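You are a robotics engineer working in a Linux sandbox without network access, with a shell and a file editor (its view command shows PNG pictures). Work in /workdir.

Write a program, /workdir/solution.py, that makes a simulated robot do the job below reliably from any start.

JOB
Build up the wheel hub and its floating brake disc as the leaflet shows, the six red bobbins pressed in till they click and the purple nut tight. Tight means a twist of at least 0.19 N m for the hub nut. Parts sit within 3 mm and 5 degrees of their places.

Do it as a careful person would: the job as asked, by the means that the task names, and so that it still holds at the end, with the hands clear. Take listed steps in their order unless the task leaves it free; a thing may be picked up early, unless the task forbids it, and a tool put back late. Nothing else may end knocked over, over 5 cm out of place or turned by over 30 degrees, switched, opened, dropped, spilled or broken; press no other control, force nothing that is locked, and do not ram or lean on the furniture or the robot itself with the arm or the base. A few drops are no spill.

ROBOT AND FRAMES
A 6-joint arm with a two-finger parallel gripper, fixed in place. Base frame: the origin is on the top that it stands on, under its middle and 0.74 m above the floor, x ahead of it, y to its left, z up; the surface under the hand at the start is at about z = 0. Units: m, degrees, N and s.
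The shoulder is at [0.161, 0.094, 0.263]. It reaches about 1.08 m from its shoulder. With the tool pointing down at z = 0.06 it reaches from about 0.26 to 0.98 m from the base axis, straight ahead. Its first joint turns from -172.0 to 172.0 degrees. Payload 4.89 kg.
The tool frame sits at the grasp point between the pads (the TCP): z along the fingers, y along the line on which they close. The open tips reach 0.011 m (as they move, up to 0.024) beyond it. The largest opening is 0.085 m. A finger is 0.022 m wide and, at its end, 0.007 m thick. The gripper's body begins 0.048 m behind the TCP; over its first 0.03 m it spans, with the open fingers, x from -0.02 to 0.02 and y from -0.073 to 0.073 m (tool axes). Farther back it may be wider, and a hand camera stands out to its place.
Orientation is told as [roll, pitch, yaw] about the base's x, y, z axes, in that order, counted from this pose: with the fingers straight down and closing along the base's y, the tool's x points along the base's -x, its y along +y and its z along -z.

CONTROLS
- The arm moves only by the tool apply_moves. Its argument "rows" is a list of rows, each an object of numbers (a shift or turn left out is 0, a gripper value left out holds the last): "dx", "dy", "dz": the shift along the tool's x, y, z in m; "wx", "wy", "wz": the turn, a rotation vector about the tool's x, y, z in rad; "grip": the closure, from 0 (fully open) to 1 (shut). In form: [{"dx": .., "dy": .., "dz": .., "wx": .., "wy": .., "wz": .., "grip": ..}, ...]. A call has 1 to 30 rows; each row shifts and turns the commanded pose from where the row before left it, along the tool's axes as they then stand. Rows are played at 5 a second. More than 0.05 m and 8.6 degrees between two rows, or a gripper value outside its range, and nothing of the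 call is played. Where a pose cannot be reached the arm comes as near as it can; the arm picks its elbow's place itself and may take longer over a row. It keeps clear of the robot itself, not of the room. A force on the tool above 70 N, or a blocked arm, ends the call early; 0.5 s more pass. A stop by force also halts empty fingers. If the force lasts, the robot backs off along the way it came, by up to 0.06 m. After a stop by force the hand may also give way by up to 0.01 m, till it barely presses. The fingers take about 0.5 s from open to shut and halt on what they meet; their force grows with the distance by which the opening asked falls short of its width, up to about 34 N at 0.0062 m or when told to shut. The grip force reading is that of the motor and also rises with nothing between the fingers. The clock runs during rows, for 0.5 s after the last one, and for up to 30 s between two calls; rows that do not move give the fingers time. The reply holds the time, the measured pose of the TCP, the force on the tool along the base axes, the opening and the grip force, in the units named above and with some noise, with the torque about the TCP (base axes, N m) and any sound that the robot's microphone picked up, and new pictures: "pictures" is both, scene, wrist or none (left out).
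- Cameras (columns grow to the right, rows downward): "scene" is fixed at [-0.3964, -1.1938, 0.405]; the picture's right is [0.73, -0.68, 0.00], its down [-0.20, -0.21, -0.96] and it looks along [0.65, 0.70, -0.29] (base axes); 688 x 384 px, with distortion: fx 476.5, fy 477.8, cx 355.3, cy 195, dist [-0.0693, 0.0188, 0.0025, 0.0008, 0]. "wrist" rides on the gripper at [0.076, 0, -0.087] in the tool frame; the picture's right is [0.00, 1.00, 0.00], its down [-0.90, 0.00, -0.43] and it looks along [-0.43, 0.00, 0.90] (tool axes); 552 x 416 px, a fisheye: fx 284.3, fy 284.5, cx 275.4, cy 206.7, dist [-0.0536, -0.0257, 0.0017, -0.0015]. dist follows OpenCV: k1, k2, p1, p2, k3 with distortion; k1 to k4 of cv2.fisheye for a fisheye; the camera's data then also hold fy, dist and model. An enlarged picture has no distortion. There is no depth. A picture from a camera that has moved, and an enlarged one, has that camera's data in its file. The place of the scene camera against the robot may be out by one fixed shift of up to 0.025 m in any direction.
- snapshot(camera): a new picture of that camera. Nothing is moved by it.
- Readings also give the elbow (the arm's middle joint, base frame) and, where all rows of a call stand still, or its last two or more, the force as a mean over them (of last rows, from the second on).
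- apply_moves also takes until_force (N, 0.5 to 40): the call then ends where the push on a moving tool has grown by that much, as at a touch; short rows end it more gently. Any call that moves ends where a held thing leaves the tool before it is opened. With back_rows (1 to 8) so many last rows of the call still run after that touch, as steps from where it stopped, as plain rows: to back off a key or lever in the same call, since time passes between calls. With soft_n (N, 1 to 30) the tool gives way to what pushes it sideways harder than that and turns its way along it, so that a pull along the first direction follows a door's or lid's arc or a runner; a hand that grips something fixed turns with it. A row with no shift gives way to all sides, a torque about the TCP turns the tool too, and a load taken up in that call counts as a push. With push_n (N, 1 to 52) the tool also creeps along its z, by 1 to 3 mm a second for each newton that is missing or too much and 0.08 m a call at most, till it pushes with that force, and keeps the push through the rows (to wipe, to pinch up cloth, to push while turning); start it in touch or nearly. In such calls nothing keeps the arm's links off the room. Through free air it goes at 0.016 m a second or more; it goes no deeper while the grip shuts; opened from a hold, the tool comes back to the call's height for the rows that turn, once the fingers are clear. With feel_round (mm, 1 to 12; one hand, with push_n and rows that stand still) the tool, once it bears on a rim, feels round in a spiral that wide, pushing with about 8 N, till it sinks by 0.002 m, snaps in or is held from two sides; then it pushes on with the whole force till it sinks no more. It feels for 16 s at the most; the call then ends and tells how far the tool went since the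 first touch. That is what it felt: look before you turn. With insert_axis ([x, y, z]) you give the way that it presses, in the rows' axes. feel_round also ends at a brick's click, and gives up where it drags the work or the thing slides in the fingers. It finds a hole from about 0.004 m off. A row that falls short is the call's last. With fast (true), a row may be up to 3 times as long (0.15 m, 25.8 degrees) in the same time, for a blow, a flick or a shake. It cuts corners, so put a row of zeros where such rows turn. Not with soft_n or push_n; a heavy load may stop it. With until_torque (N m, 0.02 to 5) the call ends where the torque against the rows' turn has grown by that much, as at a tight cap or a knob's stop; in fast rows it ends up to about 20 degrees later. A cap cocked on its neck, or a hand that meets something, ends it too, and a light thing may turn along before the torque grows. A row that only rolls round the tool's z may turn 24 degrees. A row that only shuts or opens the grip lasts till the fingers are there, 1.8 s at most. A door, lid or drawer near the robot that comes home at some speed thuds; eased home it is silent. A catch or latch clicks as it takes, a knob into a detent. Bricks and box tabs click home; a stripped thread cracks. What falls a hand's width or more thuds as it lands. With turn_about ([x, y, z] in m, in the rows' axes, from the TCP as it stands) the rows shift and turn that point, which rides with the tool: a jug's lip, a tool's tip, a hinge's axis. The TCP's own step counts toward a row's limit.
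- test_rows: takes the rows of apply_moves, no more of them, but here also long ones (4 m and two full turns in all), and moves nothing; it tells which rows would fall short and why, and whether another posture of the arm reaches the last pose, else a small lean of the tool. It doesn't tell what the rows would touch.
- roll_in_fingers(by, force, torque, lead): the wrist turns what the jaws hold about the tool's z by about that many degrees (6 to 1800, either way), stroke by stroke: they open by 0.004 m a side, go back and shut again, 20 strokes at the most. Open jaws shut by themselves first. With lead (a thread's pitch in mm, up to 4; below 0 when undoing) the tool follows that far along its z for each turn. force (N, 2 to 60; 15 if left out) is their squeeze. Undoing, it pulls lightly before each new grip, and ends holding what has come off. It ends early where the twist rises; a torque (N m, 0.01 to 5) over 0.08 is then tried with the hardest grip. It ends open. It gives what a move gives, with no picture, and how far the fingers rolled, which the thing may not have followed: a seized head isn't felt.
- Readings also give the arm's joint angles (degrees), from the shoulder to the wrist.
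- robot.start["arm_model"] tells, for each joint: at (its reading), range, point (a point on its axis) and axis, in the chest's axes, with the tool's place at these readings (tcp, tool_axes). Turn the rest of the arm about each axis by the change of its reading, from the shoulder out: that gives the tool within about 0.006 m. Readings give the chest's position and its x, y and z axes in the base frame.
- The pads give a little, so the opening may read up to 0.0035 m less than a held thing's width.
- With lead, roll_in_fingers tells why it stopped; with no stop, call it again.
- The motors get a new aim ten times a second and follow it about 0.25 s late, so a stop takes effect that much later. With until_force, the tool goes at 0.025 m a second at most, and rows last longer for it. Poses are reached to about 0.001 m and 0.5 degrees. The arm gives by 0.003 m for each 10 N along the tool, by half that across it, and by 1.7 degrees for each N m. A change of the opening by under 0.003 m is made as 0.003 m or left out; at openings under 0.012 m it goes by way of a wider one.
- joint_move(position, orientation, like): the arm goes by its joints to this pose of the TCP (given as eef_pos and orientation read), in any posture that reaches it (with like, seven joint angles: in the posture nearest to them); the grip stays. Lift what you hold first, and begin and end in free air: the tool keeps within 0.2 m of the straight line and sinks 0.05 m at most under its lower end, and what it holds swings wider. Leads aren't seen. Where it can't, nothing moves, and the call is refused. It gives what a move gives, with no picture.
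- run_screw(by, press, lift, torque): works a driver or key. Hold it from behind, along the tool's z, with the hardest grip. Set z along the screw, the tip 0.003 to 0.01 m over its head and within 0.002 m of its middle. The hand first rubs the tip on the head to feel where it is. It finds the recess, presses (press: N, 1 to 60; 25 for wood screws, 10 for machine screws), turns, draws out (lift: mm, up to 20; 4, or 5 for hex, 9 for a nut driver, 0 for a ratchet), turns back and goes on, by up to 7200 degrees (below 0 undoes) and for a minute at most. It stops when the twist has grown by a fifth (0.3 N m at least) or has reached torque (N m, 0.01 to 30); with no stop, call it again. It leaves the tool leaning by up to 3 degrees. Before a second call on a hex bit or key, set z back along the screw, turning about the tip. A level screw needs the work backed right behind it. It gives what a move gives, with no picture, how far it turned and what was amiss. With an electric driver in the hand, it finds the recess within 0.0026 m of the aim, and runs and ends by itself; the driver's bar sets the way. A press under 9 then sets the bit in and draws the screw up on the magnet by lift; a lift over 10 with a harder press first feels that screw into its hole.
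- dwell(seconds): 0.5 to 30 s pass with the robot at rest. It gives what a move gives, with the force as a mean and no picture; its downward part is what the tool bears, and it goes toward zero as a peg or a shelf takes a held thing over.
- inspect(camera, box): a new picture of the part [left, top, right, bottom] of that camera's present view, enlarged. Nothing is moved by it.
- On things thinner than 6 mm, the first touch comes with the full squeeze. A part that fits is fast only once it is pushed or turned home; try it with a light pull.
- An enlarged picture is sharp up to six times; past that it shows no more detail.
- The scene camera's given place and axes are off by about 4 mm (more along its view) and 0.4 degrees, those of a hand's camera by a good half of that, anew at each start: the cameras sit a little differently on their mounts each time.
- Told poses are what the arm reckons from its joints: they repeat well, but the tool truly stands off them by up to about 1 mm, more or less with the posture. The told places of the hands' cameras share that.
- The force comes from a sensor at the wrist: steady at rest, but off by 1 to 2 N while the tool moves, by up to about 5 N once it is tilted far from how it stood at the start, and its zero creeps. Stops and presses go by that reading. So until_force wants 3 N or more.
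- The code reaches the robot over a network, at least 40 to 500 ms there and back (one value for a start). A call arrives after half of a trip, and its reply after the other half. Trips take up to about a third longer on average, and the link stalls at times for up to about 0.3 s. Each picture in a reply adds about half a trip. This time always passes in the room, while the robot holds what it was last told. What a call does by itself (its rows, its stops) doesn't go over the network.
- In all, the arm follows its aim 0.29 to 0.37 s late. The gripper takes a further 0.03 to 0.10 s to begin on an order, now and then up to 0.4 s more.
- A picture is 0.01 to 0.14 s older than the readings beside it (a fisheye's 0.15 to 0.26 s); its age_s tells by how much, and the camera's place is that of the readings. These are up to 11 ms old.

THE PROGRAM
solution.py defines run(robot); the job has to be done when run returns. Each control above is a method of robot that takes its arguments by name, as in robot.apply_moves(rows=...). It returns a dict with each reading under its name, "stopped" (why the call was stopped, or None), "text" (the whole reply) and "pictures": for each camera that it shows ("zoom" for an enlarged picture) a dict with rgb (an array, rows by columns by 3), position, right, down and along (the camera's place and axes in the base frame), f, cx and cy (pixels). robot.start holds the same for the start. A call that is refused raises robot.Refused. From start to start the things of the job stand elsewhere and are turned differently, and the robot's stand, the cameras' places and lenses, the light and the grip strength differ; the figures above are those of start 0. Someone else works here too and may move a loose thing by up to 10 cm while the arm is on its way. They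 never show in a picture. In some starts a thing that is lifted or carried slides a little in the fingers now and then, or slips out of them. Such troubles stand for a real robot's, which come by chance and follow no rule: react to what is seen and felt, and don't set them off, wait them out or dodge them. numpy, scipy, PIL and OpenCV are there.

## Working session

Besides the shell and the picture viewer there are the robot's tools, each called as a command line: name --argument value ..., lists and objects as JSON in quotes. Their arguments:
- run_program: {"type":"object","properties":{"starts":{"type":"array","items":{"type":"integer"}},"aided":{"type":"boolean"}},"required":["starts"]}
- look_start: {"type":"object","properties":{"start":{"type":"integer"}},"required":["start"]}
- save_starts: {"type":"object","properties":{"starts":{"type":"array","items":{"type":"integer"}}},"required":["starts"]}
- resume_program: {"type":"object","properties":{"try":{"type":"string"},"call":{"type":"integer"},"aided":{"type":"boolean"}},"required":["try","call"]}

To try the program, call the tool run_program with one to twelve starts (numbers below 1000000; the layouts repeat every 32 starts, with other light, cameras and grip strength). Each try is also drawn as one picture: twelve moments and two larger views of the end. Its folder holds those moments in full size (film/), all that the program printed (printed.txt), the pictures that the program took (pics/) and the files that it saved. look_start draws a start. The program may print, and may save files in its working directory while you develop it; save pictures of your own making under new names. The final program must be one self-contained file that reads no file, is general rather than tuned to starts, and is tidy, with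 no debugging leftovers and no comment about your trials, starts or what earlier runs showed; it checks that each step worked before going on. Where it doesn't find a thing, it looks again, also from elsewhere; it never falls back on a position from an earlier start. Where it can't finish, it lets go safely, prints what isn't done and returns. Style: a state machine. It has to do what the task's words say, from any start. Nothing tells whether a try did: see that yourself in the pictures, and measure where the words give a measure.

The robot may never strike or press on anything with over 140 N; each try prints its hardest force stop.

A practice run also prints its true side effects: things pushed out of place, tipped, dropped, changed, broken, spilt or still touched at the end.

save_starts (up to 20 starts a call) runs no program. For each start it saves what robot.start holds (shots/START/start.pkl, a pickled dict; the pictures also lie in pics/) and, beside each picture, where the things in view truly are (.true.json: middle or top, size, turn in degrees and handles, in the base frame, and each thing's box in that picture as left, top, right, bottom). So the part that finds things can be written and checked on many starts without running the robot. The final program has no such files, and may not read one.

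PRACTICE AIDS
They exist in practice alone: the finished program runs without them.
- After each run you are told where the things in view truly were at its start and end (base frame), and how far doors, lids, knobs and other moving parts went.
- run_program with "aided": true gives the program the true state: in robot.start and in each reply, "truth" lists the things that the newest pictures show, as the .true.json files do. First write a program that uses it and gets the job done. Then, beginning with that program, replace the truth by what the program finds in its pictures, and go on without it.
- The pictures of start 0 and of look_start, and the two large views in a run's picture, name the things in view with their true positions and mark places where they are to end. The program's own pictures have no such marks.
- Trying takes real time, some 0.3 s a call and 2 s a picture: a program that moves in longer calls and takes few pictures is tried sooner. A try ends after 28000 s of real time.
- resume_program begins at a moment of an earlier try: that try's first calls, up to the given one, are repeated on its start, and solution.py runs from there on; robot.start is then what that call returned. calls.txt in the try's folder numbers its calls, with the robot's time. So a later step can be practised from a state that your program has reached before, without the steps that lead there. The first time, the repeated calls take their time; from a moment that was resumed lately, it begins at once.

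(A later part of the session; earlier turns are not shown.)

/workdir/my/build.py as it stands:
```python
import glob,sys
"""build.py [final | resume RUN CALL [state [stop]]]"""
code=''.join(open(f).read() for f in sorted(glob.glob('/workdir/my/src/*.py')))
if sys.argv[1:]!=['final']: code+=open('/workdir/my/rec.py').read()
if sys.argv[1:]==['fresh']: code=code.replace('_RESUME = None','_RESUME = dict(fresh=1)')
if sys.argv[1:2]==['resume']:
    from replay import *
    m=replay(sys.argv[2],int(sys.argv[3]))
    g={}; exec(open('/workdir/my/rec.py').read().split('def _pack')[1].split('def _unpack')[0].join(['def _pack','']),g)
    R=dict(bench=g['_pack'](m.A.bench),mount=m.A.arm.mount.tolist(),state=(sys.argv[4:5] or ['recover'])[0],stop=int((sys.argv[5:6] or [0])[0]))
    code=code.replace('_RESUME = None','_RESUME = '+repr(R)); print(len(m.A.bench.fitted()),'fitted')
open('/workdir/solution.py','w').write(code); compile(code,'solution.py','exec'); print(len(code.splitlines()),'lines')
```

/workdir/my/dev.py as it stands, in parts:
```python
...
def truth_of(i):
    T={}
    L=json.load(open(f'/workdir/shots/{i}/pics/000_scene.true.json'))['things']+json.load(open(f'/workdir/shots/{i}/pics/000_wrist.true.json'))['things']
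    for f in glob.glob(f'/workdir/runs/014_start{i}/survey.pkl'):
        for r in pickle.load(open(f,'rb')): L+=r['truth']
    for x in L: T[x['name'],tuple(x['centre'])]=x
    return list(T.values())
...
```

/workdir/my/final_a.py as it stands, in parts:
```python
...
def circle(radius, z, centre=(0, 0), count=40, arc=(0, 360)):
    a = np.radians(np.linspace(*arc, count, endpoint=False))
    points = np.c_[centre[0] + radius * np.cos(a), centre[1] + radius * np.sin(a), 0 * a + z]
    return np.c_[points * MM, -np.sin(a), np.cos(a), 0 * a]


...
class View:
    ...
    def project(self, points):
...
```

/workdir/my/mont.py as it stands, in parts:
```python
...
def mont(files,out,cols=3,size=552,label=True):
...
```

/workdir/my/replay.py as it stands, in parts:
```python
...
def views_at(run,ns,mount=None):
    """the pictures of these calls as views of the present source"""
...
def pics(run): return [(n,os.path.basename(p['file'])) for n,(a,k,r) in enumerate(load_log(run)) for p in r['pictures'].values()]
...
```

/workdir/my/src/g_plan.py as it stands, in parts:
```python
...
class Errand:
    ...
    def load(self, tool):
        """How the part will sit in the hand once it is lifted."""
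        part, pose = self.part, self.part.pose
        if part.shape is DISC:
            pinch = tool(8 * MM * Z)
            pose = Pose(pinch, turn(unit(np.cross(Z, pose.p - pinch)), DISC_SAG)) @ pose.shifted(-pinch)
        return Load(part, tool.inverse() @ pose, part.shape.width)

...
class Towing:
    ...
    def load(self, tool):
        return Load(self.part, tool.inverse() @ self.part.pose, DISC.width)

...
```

```bash
cd /workdir && grep -n -B8 -A16 Dragging runs/040_start218/dev.txt | cut -c1-170; grep -n "leaflet" runs/040_start218/dev.txt | cut -c1-170; grep -n " p=" runs/040_start218/dev.txt | grep -v snap | cut -c1-190 | head -40
```

```text
60-      #184 p=[0.539, 0.0037, 0.0749] F=[0.5, -0.9, -1.0] M=[0.13, 0.12, -0.03] stopped in row 8: the force on the tool changed by as much as was aske
61-   left at (538.3,4.0,36.5)y0.0t0.0 goal (538.7,4.9,36.5)y0.0t0.0
62-#186 766s press bobbin
63-      #190 p=[0.5384, 0.0048, 0.0797] F=[-0.2, -0.9, 0.2] M=[0.11, -0.03, -0.01] stopped in row 13: the force on the tool changed by as much as was ask
64-      #193 p=[0.5386, 0.0052, 0.0782] F=[-5.2, 1.1, 23.1] M=[0.16, 0.2, -0.07]  heard: snap
65-#194 779s examine bobbin
66-   rec bobb (735.2,-44.9,7.9)y-14.8t89.1 d=[13.3,-6.4,8.0] a=89.1 s=0.71 err=[-1.1,-0.3,0.1]
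67-#201 791s approach bobbin
68:   Dragging lean 45 yaw 45 open 37 cost 3
69-   ref bobb (735.1,-45.5,7.9)y-16.6t89.1 d=[-0.1,-0.6,0.0] a=1.8 s=0.82 err=[-1.1,-0.6,0.1]
70-#207 806s drag bobbin
71-      #209 p=[0.6945, -0.0891, 0.0283] F=[1.0, 0.2, 2.2] M=[-0.16, 0.2, 0.02] stopped in row 3: the force on the tool changed by as much as was aske
72-#211 813s examine bobbin
73-   rec bobb (714.4,-86.5,8.6)y-42.9t91.2 d=[-0.5,-4.9,1.2] a=16.7 s=0.77 err=[-1.3,-0.2,-0.6]
74-#218 823s approach bobbin
75-   park lean 28 yaw -40 open 31 cost 5
76-   ref bobb (714.5,-86.0,8.6)y-41.3t91.2 d=[0.1,0.6,0.0] a=1.5 s=0.90 err=[-1.4,0.2,-0.6]
77-#228 847s carry bobbin
78-   ref bobb (718.9,-142.3,32.5)y-7.6t1.0 d=[-0.7,0.1,1.2] a=1.3 s=0.90 err=[-1.1,-1.5,1.5]
79-#232 856s park bobbin
80-      #234 p=[0.7255, -0.1635, 0.0237] F=[-0.2, -0.6, 1.2] M=[-0.06, -0.07, -0.1] stopped in row 8: the force on the tool changed by as much as was aske
81-   left at (719.9,-141.9,1.5)y-7.6t1.1 goal (719.9,-141.6,-0.1)y-7.6t0.0
82-#236 865s examine bobbin
83-   rec bobb (611.3,-241.8,19.6)y-180.0t179.5 d=[-0.6,-1.2,19.7] a=179.5 s=0.89 err=[-1.8,0.2,-0.4]
84-#243 878s approach bobbin
7:   leaflet (161.2,0.2,0.0)y-0.2t0.0 bobbin board (-148.9,0.9,0.0)y-0.0t0.0 disc rest (-44.8,291.3,0.0)y74.0t0.0
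206:   leaflet (168.9,-2.4,0.0)y1.1t0.0 bobbin board (-150.1,-0.9,0.0)y0.0t0.0 disc rest (-46.2,289.8,0.0)y74.1t0.0
16:      #62 p=[0.5226, -0.056, 0.1069] F=[-0.7, 0.1, -2.6] M=[0.02, 0.01, -0.04] stopped in row 14: the force on the tool changed by as much as was ask
17:      #66 p=[0.5227, -0.056, 0.0676] F=[-0.5, 0.7, -2.3] M=[-0.05, 0.02, -0.02] stopped in row 10: the force on the tool changed by as much as was ask
31:      #110 p=[0.5836, 0.0056, 0.053] F=[-0.2, -1.4, -3.3] M=[0.22, -0.2, 0.0] stopped in row 14: the force on the tool changed by as much as was ask
45:      #146 p=[0.5683, -0.0999, 0.0756] F=[-0.1, 0.0, -0.7] M=[-0.03, 0.0, -0.02] stopped in row 9: the force on the tool changed by as much as was aske
48:      #154 p=[0.5674, -0.0994, 0.08] F=[0.6, -0.7, 0.8] M=[0.09, 0.11, -0.01] stopped in row 13: the force on the tool changed by as much as was ask
60:      #184 p=[0.539, 0.0037, 0.0749] F=[0.5, -0.9, -1.0] M=[0.13, 0.12, -0.03] stopped in row 8: the force on the tool changed by as much as was aske
63:      #190 p=[0.5384, 0.0048, 0.0797] F=[-0.2, -0.9, 0.2] M=[0.11, -0.03, -0.01] stopped in row 13: the force on the tool changed by as much as was ask
71:      #209 p=[0.6945, -0.0891, 0.0283] F=[1.0, 0.2, 2.2] M=[-0.16, 0.2, 0.02] stopped in row 3: the force on the tool changed by as much as was aske
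80:      #234 p=[0.7255, -0.1635, 0.0237] F=[-0.2, -0.6, 1.2] M=[-0.06, -0.07, -0.1] stopped in row 8: the force on the tool changed by as much as was aske
100:      #281 p=[0.6809, -0.257, 0.0245] F=[0.1, -0.2, 1.7] M=[-0.12, -0.04, -0.05] stopped in row 7: the force on the tool changed by as much as was aske
112:      #306 p=[0.5833, -0.0401, 0.0722] F=[0.4, -0.6, 0.8] M=[0.07, 0.04, 0.0] stopped in row 11: the force on the tool changed by as much as was ask
115:      #312 p=[0.583, -0.04, 0.0798] F=[0.2, -0.3, 0.1] M=[0.03, 0.02, 0.0] stopped in row 14: the force on the tool changed by as much as was ask
129:      #354 p=[0.5052, -0.1163, 0.08] F=[0.2, 0.1, 0.1] M=[-0.02, 0.03, 0.0] stopped in row 13: the force on the tool changed by as much as was ask
141:      #379 p=[0.4626, -0.0727, 0.0799] F=[-0.1, 0.4, -0.8] M=[-0.06, -0.02, -0.01] stopped in row 4: the force on the tool changed by as much as was aske
142:      #382 p=[0.4623, -0.073, 0.0733] F=[0.7, -0.3, 0.3] M=[0.02, 0.14, 0.0] stopped in row 11: the force on the tool changed by as much as was ask
145:      #388 p=[0.4616, -0.0724, 0.0799] F=[0.5, -0.7, 0.6] M=[0.07, 0.06, -0.02] stopped in row 13: the force on the tool changed by as much as was ask
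155:      #414 p=[0.3137, -0.3283, 0.0249] F=[0.4, -0.3, 0.2] M=[0.01, 0.04, -0.01] stopped in row 8: the force on the tool changed by as much as was aske
165:      #436 p=[0.2941, -0.3097, 0.0226] F=[-0.5, -0.4, 0.0] M=[0.04, 0.0, -0.12] stopped in row 7: the force on the tool changed by as much as was aske
177:      #466 p=[0.4783, -0.0126, 0.0725] F=[0.0, -0.4, 0.4] M=[0.03, -0.01, -0.02] stopped in row 12: the force on the tool changed by as much as was ask
180:      #472 p=[0.4778, -0.0117, 0.0799] F=[-0.4, -0.2, -0.5] M=[0.03, -0.04, -0.02] stopped in row 13: the force on the tool changed by as much as was ask
190:      #501 p=[0.5217, -0.0572, 0.0763] F=[-0.4, 1.0, -1.0] M=[-0.19, -0.13, -0.01] stopped in row 14: the force on the tool changed by as much as was ask
200:      #525 p=[0.4582, -0.3019, 0.1403] F=[0.1, 0.0, -0.6] M=[-0.01, 0.0, -0.02] stopped in row 5: the held thing left the tool; the commanded pose is 
215:      #565 p=[0.5223, -0.0569, 0.1179] F=[-0.7, 0.9, -1.5] M=[-0.1, -0.07, -0.04] stopped in row 9: the force on the tool changed by as much as was aske
238:      #631 p=[0.5223, -0.0571, 0.1107] F=[0.7, -0.2, -0.7] M=[0.04, 0.09, -0.02] stopped in row 10: the force on the tool changed by as much as was ask
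250:      #661 p=[0.5213, -0.0566, 0.1336] F=[-0.8, -1.1, -0.5] M=[0.19, -0.04, 0.02] stopped in row 8: the force on the tool changed by as much as was aske
251:      #663 p=[0.5211, -0.0564, 0.1313] F=[-0.2, -0.3, 0.1] M=[0.13, 0.04, 0.0] stopped in row 4: the force on the tool changed by as much as was aske
256:      #677 p=[0.5225, -0.057, 0.1266] F=[-0.1, 0.2, -0.6] M=[-0.05, -0.04, -0.03] 
257:      #678 p=[0.5229, -0.0569, 0.125] F=[-0.2, 0.0, -0.3] M=[0.0, -0.06, -0.03] the twist at the wrist rose to the torque asked for
```

```bash
cd /workdir/my && python3 - <<'EOF'
from replay import *
log=pickle.load(open('/workdir/runs/040_start218/log.pkl','rb'))
last=None;lb=None
for n,(name,kw,r) in enumerate(log):
    if r.get('pictures'):
        for t in r.get('truth') or []:
            if t['name']=='leaflet' and (t['centre'],t['yaw'])!=last: last=(t['centre'],t['yaw']); print(n,last)
            if t['name']=='disc bobbin' and math.dist(t['centre'][:2],(.73,-.043))<.03 and t['centre']!=lb: lb=t['centre']; print(n,'bobbin',lb)
for n in range(194,212):
    name,kw,r=log[n]
    if name=='apply_moves': print(n,len(kw['rows']),kw['rows'][0].get('grip',''),r['eef_pos'],r['orientation'],r['contact_force'],r['opening'],(r['stopped'] or '')[:30])
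EOF
```

```text
0 bobbin [0.727, -0.041, 0.008]
0 ([0.706, 0.126, 0.133], -45.0)
215 ([0.709, 0.131, 0.133], -44.0)
194 5  [0.538, 0.0037, 0.0948] [0.1, 0.1, 74.6] [-0.1, -0.1, -0.9] 0.0 
196 17  [0.7178, -0.0553, 0.0737] [0.1, -16.1, 74.8] [0.3, -0.3, 1.1] 0.0 
197 1 0.0 [0.7178, -0.0553, 0.0737] [0.1, -16.1, 74.8] [0.1, -0.3, 1.0] 0.0853 
200 23  [0.6945, -0.04, 0.0697] [-0.2, -26.1, -0.3] [-0.4, -0.2, 0.7] 0.0853 
203 1 0.5660792780412199 [0.6945, -0.04, 0.0697] [-0.2, -26.1, -0.3] [-0.6, -0.1, 0.7] 0.0372 
204 24  [0.6943, -0.073, 0.055] [0.2, -44.4, 44.4] [0.1, -0.1, 1.5] 0.0372 
206 14  [0.7145, -0.0525, 0.0275] [0.2, -44.4, 44.4] [0.7, -0.1, 1.7] 0.0372 
207 1 1.0 [0.7147, -0.053, 0.0288] [0.1, -44.5, 44.5] [1.0, -0.7, 4.6] 0.0104 
208 6  [0.6945, -0.0891, 0.0283] [0.2, -44.4, 44.4] [0.9, 0.3, 2.0] 0.0104 
209 18  [0.6945, -0.0891, 0.0283] [0.2, -44.4, 44.4] [1.0, 0.2, 2.2] 0.0104 stopped in row 3: the force on
210 1 0.6417362706094012 [0.6945, -0.0891, 0.0282] [0.2, -44.4, 44.4] [0.9, 0.5, 1.9] 0.0308 
211 6  [0.6945, -0.089, 0.0686] [0.3, -44.0, 44.3] [0.3, 0.2, 1.1] 0.0308 
```

```bash
cd /workdir/my && python3 - <<'EOF'
from replay import *
for i in (22,29):
    print(i,[(x['centre'],x['yaw']) for x in truth_of(i) if x['name'] in('leaflet','disc rest')])
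for f in sorted(glob.glob('/workdir/runs/03[5-8]_start*/log.pkl')):
    log=pickle.load(open(f,'rb')); out=[]
    for nm in ('leaflet','disc rest','bobbin board'):
        seq=[]
        for n,(name,kw,r) in enumerate(log):
            if r.get('pictures'):
                for t in r.get('truth') or []:
                    if t['name']==nm and (not seq or math.dist(t['centre'],seq[-1][1])>.0025 or abs(t['yaw']-seq[-1][2])>1): seq.append((n,t['centre'],t['yaw']))
        if len(seq)>1: out.append((nm,seq))
    if out: print(f.split('/')[3],out)
EOF
```

```text
22 [([0.577, -0.437, 0.133], -89.0), ([0.324, -0.173, 0.011], -112.0)]
29 [([0.239, -0.165, 0.011], -109.0)]
```

```bash
cd /workdir && python3 my/build.py
```

```text
2138 lines
```

run_program --starts '[320,321,322,323,324,325,326,327,328,329,330,331]' --aided false

```text
start 320: the program ran to its end; ended at 1450 s after 726 calls; force stops 0; side effects: none; picture: runs/041_start320/film.png
truly, at the start (base frame, m): disc carrier middle [0.257, -0.612, 0.01], turned -72.0 degrees; floating brake disc middle [0.248, -0.293, 0.024], turned -73.0 degrees; toothed ring middle [-0.027, -0.582, 0.005], turned 69.0 degrees; wheel bearing middle [0.388, -0.808, 0.005], turned 41.0 degrees; bearing spacer middle [0.188, -0.911, 0.008], turned 169.0 degrees; wheel bearing middle [0.024, -0.714, 0.005], turned -151.0 degrees; disc bobbin middle [0.128, -0.507, 0.01], turned 147.0 degrees; disc bobbin middle [0.146, -0.589, 0.01], turned 12.0 degrees; disc bobbin middle [0.329, -0.478, 0.01], turned 77.0 degrees; disc bobbin middle [0.12, -0.64, 0.01], turned -86.0 degrees; disc bobbin middle [0.031, -0.23, 0.01], turned -100.0 degrees; disc bobbin middle [0.024, -0.412, 0.01], turned -24.0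 degrees; hub nut middle [0.127, -0.805, 0.006], turned -169.0 degrees; leaflet middle [0.489, -0.46, 0.133], turned -90.0 degrees; disc rest middle [0.248, -0.293, 0.011], turned -81.0 degrees
truly, at the end (base frame, m): disc carrier middle [0.23, -0.46, 0.046], turned -90.0 degrees; floating brake disc middle [0.23, -0.46, 0.043], turned -30.0 degrees; toothed ring middle [0.23, -0.46, 0.06], turned 69.0 degrees; wheel bearing middle [0.23, -0.46, 0.094], turned 41.0 degrees; wheel bearing middle [0.23, -0.46, 0.069], turned -151.0 degrees; disc bobbin middle [0.175, -0.429, 0.045], turned 178.0 degrees; disc bobbin middle [0.23, -0.523, 0.045], turned 13.0 degrees; disc bobbin middle [0.23, -0.397, 0.045], turned 76.0 degrees; disc bobbin middle [0.175, -0.492, 0.045], turned -85.0 degrees; disc bobbin middle [0.284, -0.429, 0.045], turned -79.0 degrees; disc bobbin middle [0.284, -0.492, 0.045], turned 6.0 degrees; hub nut middle [0.23, -0.46, 0.106], turned -163.0 degrees; disc rest middle [0.248, -0.293, 0.011], turned -81.0 degrees; bobbin board middle [0.08, -0.46, 0.009], turned -90.0 degrees; leaflet middle [0.489, -0.46, 0.133], turned -90.0 degrees
carry: the brake disc has turned in the fingers | carry: the bearing slipped out of the fingers | The hub is built up: all six bobbins have clicked and the nu

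start 321: the program ran to its end; ended at 1227 s after 643 calls; force stops 0; side effects: none; picture: runs/041_start321/film.png
truly, at the start (base frame, m): disc carrier middle [0.668, -0.133, 0.01], turned 29.0 degrees; floating brake disc middle [0.341, 0.106, 0.024], turned -45.0 degrees; toothed ring middle [0.708, -0.281, 0.005], turned 121.0 degrees; wheel bearing middle [0.879, -0.328, 0.005], turned -91.0 degrees; bearing spacer middle [0.893, -0.17, 0.008], turned -133.0 degrees; wheel bearing middle [0.781, -0.364, 0.005], turned -22.0 degrees; disc bobbin middle [0.422, -0.013, 0.01], turned -75.0 degrees; disc bobbin middle [0.533, -0.204, 0.01], turned -11.0 degrees; disc bobbin middle [0.456, -0.056, 0.018], turned -131.0 degrees; disc bobbin middle [0.572, -0.246, 0.01], turned 88.0 degrees; disc bobbin middle [0.501, -0.317, 0.01], turned 38.0 degrees; disc bobbin middle [0.762, -0.249, 0.01], turned -125.0 degrees; hub nut middle [0.665, -0.374, 0.006], turned -137.0 degrees; leaflet middle [0.706, 0.126, 0.133], turned -45.0 degrees; disc rest middle [0.341, 0.106, 0.011], turned -53.0 degrees; bobbin board middle [0.417, -0.163, 0.009], turned -45.0 degrees
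truly, at the end (base frame, m): disc carrier middle [0.523, -0.056, 0.046], turned 75.0 degrees; floating brake disc middle [0.523, -0.056, 0.043], turned -45.0 degrees; toothed ring middle [0.523, -0.057, 0.06], turned 124.0 degrees; wheel bearing middle [0.524, -0.056, 0.094], turned -88.0 degrees; bearing spacer middle [0.523, -0.056, 0.082], turned -133.0 degrees; wheel bearing middle [0.523, -0.056, 0.069], turned -21.0 degrees; disc bobbin middle [0.479, -0.012, 0.045], turned 31.0 degrees; disc bobbin middle [0.507, -0.117, 0.045], turned -10.0 degrees; disc bobbin middle [0.584, -0.04, 0.045], turned -87.0 degrees; disc bobbin middle [0.568, -0.101, 0.045], turned 88.0 degrees; disc bobbin middle [0.462, -0.073, 0.045], turned 24.0 degrees; disc bobbin middle [0.54, 0.004, 0.045], turned -125.0 degrees; hub nut middle [0.523, -0.057, 0.106], turned -132.0 degrees; leaflet middle [0.706, 0.126, 0.133], turned -45.0 degrees; bobbin board middle [0.417, -0.163, 0.009], turned -45.0 degrees; disc rest middle [0.341, 0.106, 0.011], turned -53.0 degrees
examine: the bobbin is not where it was seen | The hub is built up: all six bobbins have clicked and the nu

start 322: the program ran to its end; ended at 1464 s after 722 calls; force stops 0; side effects: none; picture: runs/041_start322/film.png
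truly, at the start (base frame, m): disc carrier middle [0.391, -0.734, 0.01], turned -77.0 degrees; floating brake disc middle [0.299, -0.143, 0.024], turned -76.0 degrees; toothed ring middle [0.302, -0.579, 0.005], turned -84.0 degrees; wheel bearing middle [0.12, -0.81, 0.005], turned 172.0 degrees; bearing spacer middle [0.321, -0.924, 0.008], turned 150.0 degrees; wheel bearing middle [0.228, -0.857, 0.005], turned -76.0 degrees; disc bobbin middle [0.444, -0.483, 0.01], turned -130.0 degrees; disc bobbin middle [0.107, -0.39, 0.01], turned 96.0 degrees; disc bobbin middle [0.102, -0.718, 0.01], turned 76.0 degrees; disc bobbin middle [0.115, -0.594, 0.01], turned 21.0 degrees; disc bobbin middle [0.148, -0.702, 0.01], turned 89.0 degrees; disc bobbin middle [0.322, -0.344, 0.01], turned -25.0 degrees; hub nut middle [0.529, -0.77, 0.006], turned 45.0 degrees; leaflet middle [0.589, -0.46, 0.133], turned -90.0 degrees; disc rest middle [0.299, -0.143, 0.011], turned -84.0 degrees
truly, at the end (base frame, m): disc carrier middle [0.33, -0.46, 0.046], turned -90.0 degrees; floating brake disc middle [0.33, -0.46, 0.043], turned -30.0 degrees; toothed ring middle [0.33, -0.46, 0.06], turned 21.0 degrees; wheel bearing middle [0.33, -0.46, 0.069], turned 171.0 degrees; bearing spacer middle [0.33, -0.46, 0.082], turned 150.0 degrees; wheel bearing middle [0.33, -0.46, 0.094], turned -76.0 degrees; disc bobbin middle [0.384, -0.492, 0.045], turned -120.0 degrees; disc bobbin middle [0.275, -0.429, 0.045], turned 126.0 degrees; disc bobbin middle [0.384, -0.429, 0.045], turned 77.0 degrees; disc bobbin middle [0.275, -0.492, 0.045], turned 20.0 degrees; disc bobbin middle [0.33, -0.523, 0.045], turned 89.0 degrees; disc bobbin middle [0.33, -0.397, 0.045], turned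 -26.0 degrees; hub nut middle [0.33, -0.46, 0.106], turned 43.0 degrees; bobbin board middle [0.18, -0.46, 0.009], turned -90.0 degrees
lift: the toothed ring slipped out of the fingers | examine: the toothed ring is not where it was seen | lift: the carrier slipped out of the fingers | carry: the toothed ring slipped out of the fingers | The hub is built up: all six bobbins have clicked and the nu

start 323: the program ran to its end; ended at 1623 s after 765 calls; force stops 0; side effects: none; picture: runs/041_start323/film.png
truly, at the start (base frame, m): disc carrier middle [0.64, -0.17, 0.01], turned -25.0 degrees; floating brake disc middle [0.302, 0.087, 0.024], turned -44.0 degrees; toothed ring middle [0.666, -0.415, 0.005], turned 175.0 degrees; wheel bearing middle [0.393, -0.376, 0.005], turned 12.0 degrees; bearing spacer middle [0.743, -0.27, 0.008], turned 55.0 degrees; wheel bearing middle [0.782, -0.448, 0.005], turned 69.0 degrees; disc bobbin middle [0.261, -0.21, 0.01], turned -92.0 degrees; disc bobbin middle [0.432, -0.004, 0.01], turned -42.0 degrees; disc bobbin middle [0.527, -0.042, 0.018], turned -13.0 degrees; disc bobbin middle [0.525, -0.371, 0.01], turned -147.0 degrees; disc bobbin middle [0.627, -0.326, 0.01], turned -104.0 degrees; disc bobbin middle [0.516, -0.233, 0.01], turned 99.0 degrees; hub nut middle [0.948, -0.238, 0.006], turned 142.0 degrees; leaflet middle [0.671, 0.091, 0.133], turned -45.0 degrees; disc rest middle [0.302, 0.087, 0.011], turned -52.0 degrees; bobbin board middle [0.382, -0.198, 0.009], turned -45.0 degrees
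truly, at the end (base frame, m): disc carrier middle [0.488, -0.092, 0.046], turned -45.0 degrees; floating brake disc middle [0.488, -0.092, 0.043], turned 15.0 degrees; toothed ring middle [0.488, -0.092, 0.06], turned 178.0 degrees; wheel bearing middle [0.488, -0.092, 0.069], turned 13.0 degrees; bearing spacer middle [0.488, -0.092, 0.082], turned 58.0 degrees; wheel bearing middle [0.488, -0.092, 0.094], turned 75.0 degrees; disc bobbin middle [0.427, -0.108, 0.045], turned -160.0 degrees; disc bobbin middle [0.444, -0.048, 0.045], turned 57.0 degrees; disc bobbin middle [0.504, -0.031, 0.045], turned -13.0 degrees; disc bobbin middle [0.549, -0.076, 0.045], turned -147.0 degrees; disc bobbin middle [0.533, -0.137, 0.045], turned -104.0 degrees; disc bobbin middle [0.472, -0.153, 0.045], turned 98.0 degrees; hub nut middle [0.488, -0.092, 0.106], turned 154.0 degrees; bobbin board middle [0.382, -0.198, 0.009], turned -45.0 degrees; disc rest middle [0.302, 0.087, 0.011], turned -52.0 degrees; leaflet middle [0.671, 0.091, 0.133], turned -45.0 degrees
carry: the brake disc has turned in the fingers | examine: the bobbin is not where it was seen | lift: the bearing slipped out of the fingers | The hub is built up: all six bobbins have clicked and the nu

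start 324: the program ran to its end; ended at 1193 s after 617 calls; force stops 0; side effects: none; picture: runs/041_start324/film.png
truly, at the start (base frame, m): disc carrier middle [0.343, -0.665, 0.01], turned -74.0 degrees; floating brake disc middle [0.271, -0.149, 0.024], turned -87.0 degrees; toothed ring middle [0.04, -0.56, 0.005], turned 127.0 degrees; wheel bearing middle [0.142, -0.713, 0.005], turned -79.0 degrees; bearing spacer middle [0.108, -0.842, 0.008], turned 8.0 degrees; wheel bearing middle [0.406, -0.865, 0.005], turned 179.0 degrees; disc bobbin middle [0.22, -0.35, 0.01], turned 55.0 degrees; disc bobbin middle [0.188, -0.58, 0.01], turned 120.0 degrees; disc bobbin middle [0.069, -0.422, 0.01], turned -101.0 degrees; disc bobbin middle [0.088, -0.752, 0.009], turned 34.0 degrees; disc bobbin middle [0.408, -0.435, 0.01], turned -31.0 degrees; disc bobbin middle [0.047, -0.379, 0.01], turned 107.0 degrees; hub nut middle [0.268, -0.914, 0.006], turned -58.0 degrees; bobbin board middle [0.13, -0.46, 0.009], turned -90.0 degrees; leaflet middle [0.539, -0.46, 0.133], turned -90.0 degrees
truly, at the end (base frame, m): disc carrier middle [0.28, -0.46, 0.046], turned -90.0 degrees; floating brake disc middle [0.28, -0.46, 0.043], turned -30.0 degrees; toothed ring middle [0.28, -0.46, 0.06], turned 124.0 degrees; wheel bearing middle [0.28, -0.46, 0.069], turned -79.0 degrees; bearing spacer middle [0.28, -0.46, 0.082], turned 10.0 degrees; wheel bearing middle [0.28, -0.46, 0.094], turned 177.0 degrees; disc bobbin middle [0.28, -0.397, 0.045], turned 71.0 degrees; disc bobbin middle [0.225, -0.491, 0.045], turned 120.0 degrees; disc bobbin middle [0.226, -0.428, 0.045], turned -115.0 degrees; disc bobbin middle [0.28, -0.523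, 0.045], turned 68.0 degrees; disc bobbin middle [0.335, -0.492, 0.045], turned -32.0 degrees; disc bobbin middle [0.335, -0.429, 0.045], turned 91.0 degrees; hub nut middle [0.28, -0.46, 0.106], turned -58.0 degrees; leaflet middle [0.539, -0.46, 0.133], turned -90.0 degrees; bobbin board middle [0.13, -0.46, 0.009], turned -90.0 degrees; disc rest middle [0.271, -0.149, 0.011], turned -95.0 degrees
The hub is built up: all six bobbins have clicked and the nu

start 325: the program ran to its end; ended at 1228 s after 595 calls; force stops 0; side effects: none; picture: runs/041_start325/film.png
truly, at the start (base frame, m): disc carrier middle [0.651, -0.208, 0.01], turned -54.0 degrees; floating brake disc middle [0.322, 0.153, 0.024], turned -62.0 degrees; toothed ring middle [0.544, -0.443, 0.005], turned 32.0 degrees; wheel bearing middle [0.672, -0.466, 0.005], turned -175.0 degrees; bearing spacer middle [0.6, -0.339, 0.008], turned 96.0 degrees; wheel bearing middle [0.861, -0.191, 0.005], turned -12.0 degrees; disc bobbin middle [0.361, -0.18, 0.01], turned 5.0 degrees; disc bobbin middle [0.379, -0.042, 0.01], turned 63.0 degrees; disc bobbin middle [0.602, 0.04, 0.01], turned -25.0 degrees; disc bobbin middle [0.466, -0.033, 0.018], turned 103.0 degrees; disc bobbin middle [0.504, -0.346, 0.01], turned -165.0 degrees; disc bobbin middle [0.622, -0.016, 0.01], turned -92.0 degrees; hub nut middle [0.882, -0.372, 0.006], turned 33.0 degrees; bobbin board middle [0.417, -0.163, 0.009], turned -45.0 degrees; leaflet middle [0.706, 0.126, 0.133], turned -45.0 degrees
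truly, at the end (base frame, m): disc carrier middle [0.524, -0.057, 0.046], turned -45.0 degrees; floating brake disc middle [0.524, -0.056, 0.043], turned -45.0 degrees; toothed ring middle [0.523, -0.057, 0.06], turned 34.0 degrees; wheel bearing middle [0.524, -0.057, 0.094], turned -175.0 degrees; bearing spacer middle [0.523, -0.057, 0.082], turned 93.0 degrees; wheel bearing middle [0.523, -0.057, 0.069], turned -13.0 degrees; disc bobbin middle [0.507, -0.117, 0.045], turned 4.0 degrees; disc bobbin middle [0.463, -0.073, 0.045], turned 63.0 degrees; disc bobbin middle [0.54, 0.004, 0.045], turned -25.0 degrees; disc bobbin middle [0.479, -0.012, 0.045], turned 103.0 degrees; disc bobbin middle [0.584, -0.041, 0.045], turned -166.0 degrees; disc bobbin middle [0.568, -0.101, 0.045], turned -93.0 degrees; hub nut middle [0.523, -0.057, 0.106], turned 31.0 degrees; leaflet middle [0.706, 0.126, 0.133], turned -45.0 degrees; bobbin board middle [0.417, -0.163, 0.009], turned -45.0 degrees; disc rest middle [0.322, 0.153, 0.011], turned -70.0 degrees
The hub is built up: all six bobbins have clicked and the nu

start 326: the program ran to its end; ended at 1374 s after 642 calls; force stops 0; side effects: none; picture: runs/041_start326/film.png
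truly, at the start (base frame, m): disc carrier middle [0.445, -0.587, 0.01], turned -78.0 degrees; floating brake disc middle [0.289, -0.078, 0.024], turned -107.0 degrees; toothed ring middle [0.063, -0.48, 0.005], turned 97.0 degrees; wheel bearing middle [0.302, -0.702, 0.005], turned -5.0 degrees; bearing spacer middle [0.131, -0.72, 0.008], turned -171.0 degrees; wheel bearing middle [0.485, -0.729, 0.005], turned 147.0 degrees; disc bobbin middle [0.335, -0.24, 0.008], turned 156.0 degrees; disc bobbin middle [0.399, -0.335, 0.018], turned 94.0 degrees; disc bobbin middle [0.264, -0.485, 0.01], turned 169.0 degrees; disc bobbin middle [0.258, -0.542, 0.01], turned 115.0 degrees; disc bobbin middle [0.141, -0.563, 0.01], turned 81.0 degrees; disc bobbin middle [0.294, -0.41, 0.018], turned 24.0 degrees; hub nut middle [0.061, -0.611, 0.006], turned 43.0 degrees; leaflet middle [0.56, -0.265, 0.133], turned -87.0 degrees; disc rest middle [0.289, -0.078, 0.011], turned -115.0 degrees; bobbin board middle [0.18, -0.36, 0.009], turned -90.0 degrees
truly, at the end (base frame, m): disc carrier middle [0.33, -0.36, 0.046], turned -90.0 degrees; floating brake disc middle [0.33, -0.36, 0.043], turned -150.0 degrees; toothed ring middle [0.33, -0.36, 0.06], turned 89.0 degrees; wheel bearing middle [0.33, -0.36, 0.069], turned -6.0 degrees; bearing spacer middle [0.33, -0.36, 0.082], turned -169.0 degrees; wheel bearing middle [0.33, -0.36, 0.094], turned 149.0 degrees; disc bobbin middle [0.385, -0.328, 0.045], turned 71.0 degrees; disc bobbin middle [0.33, -0.297, 0.045], turned 94.0 degrees; disc bobbin middle [0.276, -0.391, 0.045], turned 170.0 degrees; disc bobbin middle [0.385, -0.391, 0.045], turned 71.0 degrees; disc bobbin middle [0.276, -0.328, 0.045], turned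 112.0 degrees; disc bobbin middle [0.33, -0.423, 0.045], turned 24.0 degrees; hub nut middle [0.33, -0.36, 0.106], turned 43.0 degrees; leaflet middle [0.56, -0.265, 0.133], turned -87.0 degrees; bobbin board middle [0.18, -0.36, 0.009], turned -90.0 degrees; disc rest middle [0.289, -0.078, 0.011], turned -115.0 degrees
carry: the brake disc has turned in the fingers | The hub is built up: all six bobbins have clicked and the nu

start 327: the program ran to its end; ended at 1419 s after 752 calls; force stops 0; side effects: none; picture: runs/041_start327/film.png
truly, at the start (base frame, m): disc carrier middle [0.395, -0.599, 0.01], turned -96.0 degrees; floating brake disc middle [0.293, -0.123, 0.024], turned -106.0 degrees; toothed ring middle [0.021, -0.482, 0.005], turned -105.0 degrees; wheel bearing middle [0.443, -0.347, 0.005], turned -71.0 degrees; bearing spacer middle [0.112, -0.747, 0.008], turned 20.0 degrees; wheel bearing middle [0.263, -0.729, 0.005], turned 79.0 degrees; disc bobbin middle [0.29, -0.304, 0.01], turned -106.0 degrees; disc bobbin middle [0.245, -0.521, 0.01], turned -99.0 degrees; disc bobbin middle [0.194, -0.738, 0.01], turned -47.0 degrees; disc bobbin middle [0.266, -0.706, 0.02], turned 39.0 degrees; disc bobbin middle [0.276, -0.563, 0.01], turned -166.0 degrees; disc bobbin middle [0.126, -0.319, 0.01], turned 116.0 degrees; hub nut middle [0.397, -0.768, 0.006], turned -33.0 degrees; bobbin board middle [0.18, -0.41, 0.009], turned -90.0 degrees
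truly, at the end (base frame, m): disc carrier middle [0.33, -0.41, 0.046], turned -90.0 degrees; floating brake disc middle [0.33, -0.41, 0.043], turned -30.0 degrees; toothed ring middle [0.33, -0.41, 0.06], turned -105.0 degrees; wheel bearing middle [0.33, -0.41, 0.094], turned -72.0 degrees; bearing spacer middle [0.33, -0.41, 0.082], turned 34.0 degrees; wheel bearing middle [0.33, -0.41, 0.069], turned 80.0 degrees; disc bobbin middle [0.385, -0.379, 0.045], turned -106.0 degrees; disc bobbin middle [0.275, -0.441, 0.045], turned -99.0 degrees; disc bobbin middle [0.33, -0.347, 0.045], turned -47.0 degrees; disc bobbin middle [0.384, -0.442, 0.045], turned 9.0 degrees; disc bobbin middle [0.33, -0.473, 0.045], turned -168.0 degrees; disc bobbin middle [0.275, -0.378, 0.045], turned 132.0 degrees; hub nut middle [0.33, -0.41, 0.106], turned -27.0 degrees; leaflet middle [0.589, -0.41, 0.133], turned -90.0 degrees; bobbin board middle [0.18, -0.41, 0.009], turned -90.0 degrees; disc rest middle [0.293, -0.123, 0.011], turned -114.0 degrees
lift: the carrier slipped out of the fingers | carry: the toothed ring slipped out of the fingers | lift: the toothed ring slipped out of the fingers | The hub is built up: all six bobbins have clicked and the nu

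start 328: the program ran to its end; ended at 1321 s after 629 calls; force stops 0; side effects: none; picture: runs/041_start328/film.png
truly, at the start (base frame, m): disc carrier middle [0.401, -0.596, 0.01], turned 80.0 degrees; floating brake disc middle [0.235, -0.037, 0.024], turned -91.0 degrees; toothed ring middle [0.264, -0.767, 0.005], turned 120.0 degrees; wheel bearing middle [0.35, -0.435, 0.005], turned 42.0 degrees; bearing spacer middle [0.218, -0.546, 0.008], turned -46.0 degrees; wheel bearing middle [0.374, -0.794, 0.005], turned 36.0 degrees; disc bobbin middle [0.274, -0.376, 0.018], turned 154.0 degrees; disc bobbin middle [0.129, -0.225, 0.01], turned 149.0 degrees; disc bobbin middle [0.282, -0.175, 0.01], turned 118.0 degrees; disc bobbin middle [0.281, -0.425, 0.01], turned 89.0 degrees; disc bobbin middle [0.122, -0.374, 0.01], turned 146.0 degrees; disc bobbin middle [0.109, -0.576, 0.01], turned 59.0 degrees; hub nut middle [0.57, -0.698, 0.006], turned -161.0 degrees; bobbin board middle [0.18, -0.31, 0.009], turned -90.0 degrees
truly, at the end (base frame, m): disc carrier middle [0.33, -0.31, 0.046], turned 30.0 degrees; floating brake disc middle [0.33, -0.31, 0.043], turned -30.0 degrees; toothed ring middle [0.264, -0.767, 0.005], turned 120.0 degrees; wheel bearing middle [0.311, -0.49, 0.005], turned 41.0 degrees; bearing spacer middle [0.218, -0.546, 0.008], turned -46.0 degrees; wheel bearing middle [0.374, -0.794, 0.005], turned 36.0 degrees; disc bobbin middle [0.33, -0.247, 0.045], turned 155.0 degrees; disc bobbin middle [0.385, -0.279, 0.045], turned 149.0 degrees; disc bobbin middle [0.349, -0.217, 0.009], turned 58.0 degrees; disc bobbin middle [0.33, -0.373, 0.045], turned 4.0 degrees; disc bobbin middle [0.275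, -0.341, 0.045], turned -155.0 degrees; disc bobbin middle [0.385, -0.342, 0.045], turned 70.0 degrees; hub nut middle [0.57, -0.698, 0.006], turned -161.0 degrees; bobbin board middle [0.18, -0.31, 0.009], turned -90.0 degrees; disc rest middle [0.235, -0.037, 0.011], turned -99.0 degrees; leaflet middle [0.589, -0.31, 0.133], turned -90.0 degrees
pick: the bobbin is no longer where it was | search: no bobbin is to be seen | search: no bobbin is to be seen | search: no bobbin is to be seen | search: no bobbin is to be seen | search: no bobbin is to be seen | search: no bobbin is to be seen | search: no bobbin is to be seen | Not finished: no bobbin is to be seen. Not fitted: bobbin, t

start 329: the program ran to its end; ended at 1323 s after 674 calls; force stops 0; side effects: none; picture: runs/041_start329/film.png
truly, at the start (base frame, m): disc carrier middle [0.68, -0.203, 0.01], turned -96.0 degrees; floating brake disc middle [0.334, 0.109, 0.024], turned -64.0 degrees; toothed ring middle [0.442, -0.032, 0.005], turned -33.0 degrees; wheel bearing middle [0.475, -0.394, 0.005], turned 144.0 degrees; bearing spacer middle [0.729, -0.383, 0.008], turned 160.0 degrees; wheel bearing middle [0.636, -0.477, 0.005], turned -68.0 degrees; disc bobbin middle [0.357, -0.297, 0.01], turned 2.0 degrees; disc bobbin middle [0.482, -0.392, 0.008], turned -27.0 degrees; disc bobbin middle [0.379, -0.226, 0.01], turned 87.0 degrees; disc bobbin middle [0.306, -0.279, 0.01], turned -101.0 degrees; disc bobbin middle [0.556, -0.023, 0.018], turned 120.0 degrees; disc bobbin middle [0.647, -0.015, 0.01], turned -101.0 degrees; hub nut middle [1.008, -0.222, 0.006], turned -108.0 degrees; bobbin board middle [0.453, -0.198, 0.009], turned -45.0 degrees
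truly, at the end (base frame, m): disc carrier middle [0.559, -0.092, 0.046], turned -45.0 degrees; floating brake disc middle [0.559, -0.092, 0.043], turned 15.0 degrees; toothed ring middle [0.559, -0.092, 0.06], turned -38.0 degrees; wheel bearing middle [0.558, -0.092, 0.069], turned 145.0 degrees; bearing spacer middle [0.559, -0.092, 0.082], turned 157.0 degrees; wheel bearing middle [0.559, -0.092, 0.094], turned -67.0 degrees; disc bobbin middle [0.543, -0.153, 0.045], turned 47.0 degrees; disc bobbin middle [0.62, -0.075, 0.045], turned 11.0 degrees; disc bobbin middle [0.498, -0.108, 0.045], turned 88.0 degrees; disc bobbin middle [0.604, -0.136, 0.045], turned -56.0 degrees; disc bobbin middle [0.575, -0.031, 0.045], turned 133.0 degrees; disc bobbin middle [0.514, -0.048, 0.045], turned -101.0 degrees; hub nut middle [0.559, -0.092, 0.106], turned -100.0 degrees; bobbin board middle [0.453, -0.198, 0.009], turned -45.0 degrees; disc rest middle [0.334, 0.109, 0.011], turned -72.0 degrees; leaflet middle [0.777, 0.049, 0.133], turned -45.0 degrees
The hub is built up: all six bobbins have clicked and the nu

start 330: the program ran to its end; ended at 1278 s after 566 calls; force stops 0; side effects: none; picture: runs/041_start330/film.png
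truly, at the start (base frame, m): disc carrier middle [0.668, -0.182, 0.01], turned 118.0 degrees; floating brake disc middle [0.32, 0.049, 0.024], turned -50.0 degrees; toothed ring middle [0.626, -0.352, 0.005], turned -157.0 degrees; wheel bearing middle [0.511, -0.463, 0.005], turned 102.0 degrees; bearing spacer middle [0.85, -0.18, 0.008], turned -140.0 degrees; wheel bearing middle [0.795, -0.351, 0.005], turned 40.0 degrees; disc bobbin middle [0.315, -0.218, 0.01], turned 106.0 degrees; disc bobbin middle [0.364, -0.352, 0.01], turned 158.0 degrees; disc bobbin middle [0.726, -0.308, 0.01], turned -27.0 degrees; disc bobbin middle [0.563, -0.261, 0.01], turned 87.0 degrees; disc bobbin middle [0.488, -0.38, 0.01], turned -157.0 degrees; disc bobbin middle [0.61, -0.474, 0.01], turned 38.0 degrees; hub nut middle [0.953, -0.358, 0.006], turned 169.0 degrees; bobbin board middle [0.417, -0.233, 0.009], turned -45.0 degrees
truly, at the end (base frame, m): disc carrier middle [0.523, -0.127, 0.046], turned 75.0 degrees; floating brake disc middle [0.524, -0.127, 0.043], turned 15.0 degrees; toothed ring middle [0.523, -0.127, 0.06], turned -164.0 degrees; wheel bearing middle [0.524, -0.127, 0.069], turned 102.0 degrees; bearing spacer middle [0.523, -0.127, 0.082], turned -141.0 degrees; wheel bearing middle [0.523, -0.127, 0.094], turned 40.0 degrees; disc bobbin middle [0.462, -0.143, 0.045], turned 105.0 degrees; disc bobbin middle [0.479, -0.082, 0.045], turned 158.0 degrees; disc bobbin middle [0.584, -0.111, 0.045], turned -28.0 degrees; disc bobbin middle [0.507, -0.188, 0.045], turned 86.0 degrees; disc bobbin middle [0.568, -0.172, 0.045], turned -157.0 degrees; disc bobbin middle [0.54, -0.067, 0.045], turned -7.0 degrees; hub nut middle [0.523, -0.127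, 0.106], turned -177.0 degrees; bobbin board middle [0.417, -0.233, 0.009], turned -45.0 degrees; disc rest middle [0.32, 0.049, 0.011], turned -58.0 degrees; leaflet middle [0.706, 0.056, 0.133], turned -45.0 degrees
pick: the spacer is no longer where it was | The hub is built up: all six bobbins have clicked and the nu

start 331: the program ran to its end; ended at 1099 s after 576 calls; force stops 0; side effects: none; picture: runs/041_start331/film.png
truly, at the start (base frame, m): disc carrier middle [0.093, 0.627, 0.01], turned 102.0 degrees; floating brake disc middle [0.102, 0.25, 0.024], turned 90.0 degrees; toothed ring middle [0.238, 0.725, 0.005], turned 8.0 degrees; wheel bearing middle [0.115, 0.824, 0.005], turned 66.0 degrees; bearing spacer middle [-0.042, 0.897, 0.008], turned 171.0 degrees; wheel bearing middle [0.351, 0.786, 0.005], turned -149.0 degrees; disc bobbin middle [0.277, 0.254, 0.01], turned 51.0 degrees; disc bobbin middle [0.219, 0.581, 0.01], turned -113.0 degrees; disc bobbin middle [0.33, 0.599, 0.01], turned 168.0 degrees; disc bobbin middle [0.174, 0.424, 0.018], turned -97.0 degrees; disc bobbin middle [0.068, 0.507, 0.018], turned 152.0 degrees; disc bobbin middle [0.151, 0.745, 0.01], turned 130.0 degrees; hub nut middle [0.019, 0.792, 0.006], turned 68.0 degrees; bobbin board middle [0.27, 0.46, 0.009], turned 90.0 degrees
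truly, at the end (base frame, m): disc carrier middle [0.12, 0.46, 0.046], turned 90.0 degrees; floating brake disc middle [0.12, 0.46, 0.043], turned 30.0 degrees; toothed ring middle [0.12, 0.46, 0.06], turned 1.0 degrees; wheel bearing middle [0.12, 0.46, 0.069], turned 66.0 degrees; bearing spacer middle [0.12, 0.46, 0.082], turned 169.0 degrees; wheel bearing middle [0.12, 0.46, 0.094], turned -149.0 degrees; disc bobbin middle [0.175, 0.428, 0.046], turned 51.0 degrees; disc bobbin middle [0.175, 0.491, 0.046], turned -116.0 degrees; disc bobbin middle [0.12, 0.523, 0.046], turned 167.0 degrees; disc bobbin middle [0.12, 0.397, 0.046], turned -54.0 degrees; disc bobbin middle [0.066, 0.491, 0.046], turned 152.0 degrees; disc bobbin middle [0.066, 0.428, 0.046], turned 130.0 degrees; hub nut middle [0.12, 0.46, 0.106], turned 72.0 degrees; leaflet middle [-0.139, 0.46, 0.133], turned 90.0 degrees; bobbin board middle [0.27, 0.46, 0.009], turned 90.0 degrees; disc rest middle [0.102, 0.25, 0.011], turned 82.0 degrees
The hub is built up: all six bobbins have clicked and the nu
```

```bash
cd /workdir && grep -n -B14 -A22 "no longer" runs/041_start328/dev.txt | cut -c1-210; grep -n "bobb\[" runs/041_start328/dev.txt | cut -c1-260 | head -3; grep -n -A7 "park bobbin" runs/041_start328/dev.txt | grep "left at"
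```

```text
55-   ref brak (329.4,-311.0,117.0)y-269.7t2.9 d=[-0.3,-0.0,-3.0] a=2.9 s=0.93
56-#169 334s lower brake disc
57-   ref brak (329.5,-310.7,51.0)y89.8t0.1 d=[-0.0,-0.1,-0.4] a=0.1 s=0.92
58-   sight [0.01 0.2  0.  ]
59-      #183 p=[0.3805, -0.2364, 0.0589] F=[-0.1, -0.6, -4.2] M=[0.21, -0.15, 0.09] stopped in row 9: the force on the tool changed by as much as was aske
60-      #185 p=[0.3806, -0.2365, 0.055] F=[-0.3, -0.1, -3.6] M=[0.21, -0.14, 0.11] stopped in row 8: the force on the tool changed by as much as was aske
61-   left at (329.7,-310.4,41.8)y89.8t0.7 goal (329.1,-310.4,40.9)y89.9t0.0
62-#187 369s examine brake disc
63-   rec brak (329.9,-309.7,40.6)y89.9t0.1 d=[0.2,0.7,-1.2] a=0.8 s=0.96
64-#194 379s examine bobbin
65-   rec bobb (281.6,-175.1,-0.7)y0.0t0.1 d=[0.4,1.3,-0.6] a=0.1 s=0.81
66-#205 407s approach bobbin
67-   fit lean 10 yaw -45 open 31 cost 0
68-   ref bobb (280.3,-170.1,-0.7)y0.0t0.0 d=[-1.2,5.0,0.0] a=0.0 s=0.00
69:Hitch in pick: the bobbin is no longer where it was
70-#211 422s recover bobbin
71-#212 426s survey bobbin
72-#236 475s take_stock bobbin
73-   bobb[249,-652,0] bobb[129,-226,0] bobb[121,-374,0] bobb[241,-466,0] bobb[107,-578,0] toot[264,-769,0] bear[373,-796,0] bear[311,-492,0] spac[217,-548,0] nut[569,-699,0]
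74-   leaflet (163.9,-1.4,0.0)y-0.4t0.0 bobbin board (-149.8,-0.9,0.0)y-0.1t0.0 disc rest (-95.3,272.9,0.0)y80.6t0.0
75-#236 475s examine bobbin
76-   rec bobb (252.5,-473.0,8.7)y-38.3t91.0 d=[11.4,-6.6,8.8] a=91.0 s=0.61
77-#242 498s approach bobbin
78-   park lean 28 yaw -38 open 31 cost 0
79-   ref bobb (253.1,-472.6,8.7)y-35.9t91.0 d=[0.5,0.4,0.0] a=2.4 s=0.80
80-#249 512s carry bobbin
81-   ref bobb (350.1,-590.6,32.9)y-5.8t1.2 d=[-0.2,-0.6,1.5] a=1.4 s=0.91
82-#252 520s park bobbin
83-      #254 p=[0.3698, -0.5946, 0.0215] F=[0.5, 0.7, 1.7] M=[-0.19, -0.1, 0.22] stopped in row 10: the force on the tool changed by as much as was ask
84-   left at (350.0,-590.4,1.0)y-5.8t1.2 goal (349.8,-590.3,0.2)y-5.8t0.0
85-#256 530s examine bobbin
86-   rec bobb (128.8,-225.7,-0.1)y0.0t0.3 d=[-0.3,0.7,0.0] a=0.3 s=0.90
87-#266 554s approach bobbin
88-   park lean 30 yaw -90 open 31 cost 13
89-   ref bobb (128.6,-225.5,-0.1)y-0.5t0.0 d=[-0.2,0.2,0.0] a=0.0 s=0.78
90-#274 575s carry bobbin
91-   ref bobb (407.2,-151.3,28.9)y-0.5t3.6 d=[-0.5,-1.0,-1.6] a=3.6 s=0.92
6:   carr[401,-596,0] brak[234,-37,22] bobb[105,-574,0] bobb[119,-374,0] bobb[127,-224,0] bobb[281,-176,0] bobb[281,-424,0] bobb[273,-378,0] bear[376,-793,0] bear[351,-434,0] spac[218,-545,0] nut[571,-697,0]
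73:   bobb[249,-652,0] bobb[129,-226,0] bobb[121,-374,0] bobb[241,-466,0] bobb[107,-578,0] toot[264,-769,0] bear[373,-796,0] bear[311,-492,0] spac[217,-548,0] nut[569,-699,0]
16-   left at (249.7,-651.2,-0.2)y-0.0t0.0 goal (249.9,-650.6,-0.1)y-0.0t0.0
25-   left at (249.5,-471.2,16.5)y-171.2t107.0 goal (249.5,-470.6,17.2)y-169.9t107.9
84-   left at (350.0,-590.4,1.0)y-5.8t1.2 goal (349.8,-590.3,0.2)y-5.8t0.0
94-   left at (409.6,-150.2,-0.7)y-0.5t0.2 goal (408.8,-150.2,-0.1)y-0.5t0.0
```

```bash
cd /workdir/my && python3 - <<'EOF'
from replay import *
run='041_start328'
P=[(n,f) for n,f in pics(run) if 'wrist' in f]
ns=[n for n,f in P][-42:-30]
V=views_at(run,ns); ims=[]
for n,v in zip(ns,V):
    u=v.project(np.array([.349,-.217,.009])).round().astype(int)
    im=cv2.copyMakeBorder(v.rgb[...,::-1],50,50,50,50,0)[max(u[1],0):max(u[1],0)+100,max(u[0],0):max(u[0],0)+100]
    im=cv2.resize(im,(300,300),interpolation=cv2.INTER_CUBIC) if im.size else np.zeros((300,300,3),np.uint8); cv2.circle(im,(150,150),30,(0,255,0),1); cv2.putText(im,str(n),(4,20),0,.7,(255,255,255),2); ims.append(im)
mont(ims,'a.png',6,220)
EOF
```

```text
(no output)
```

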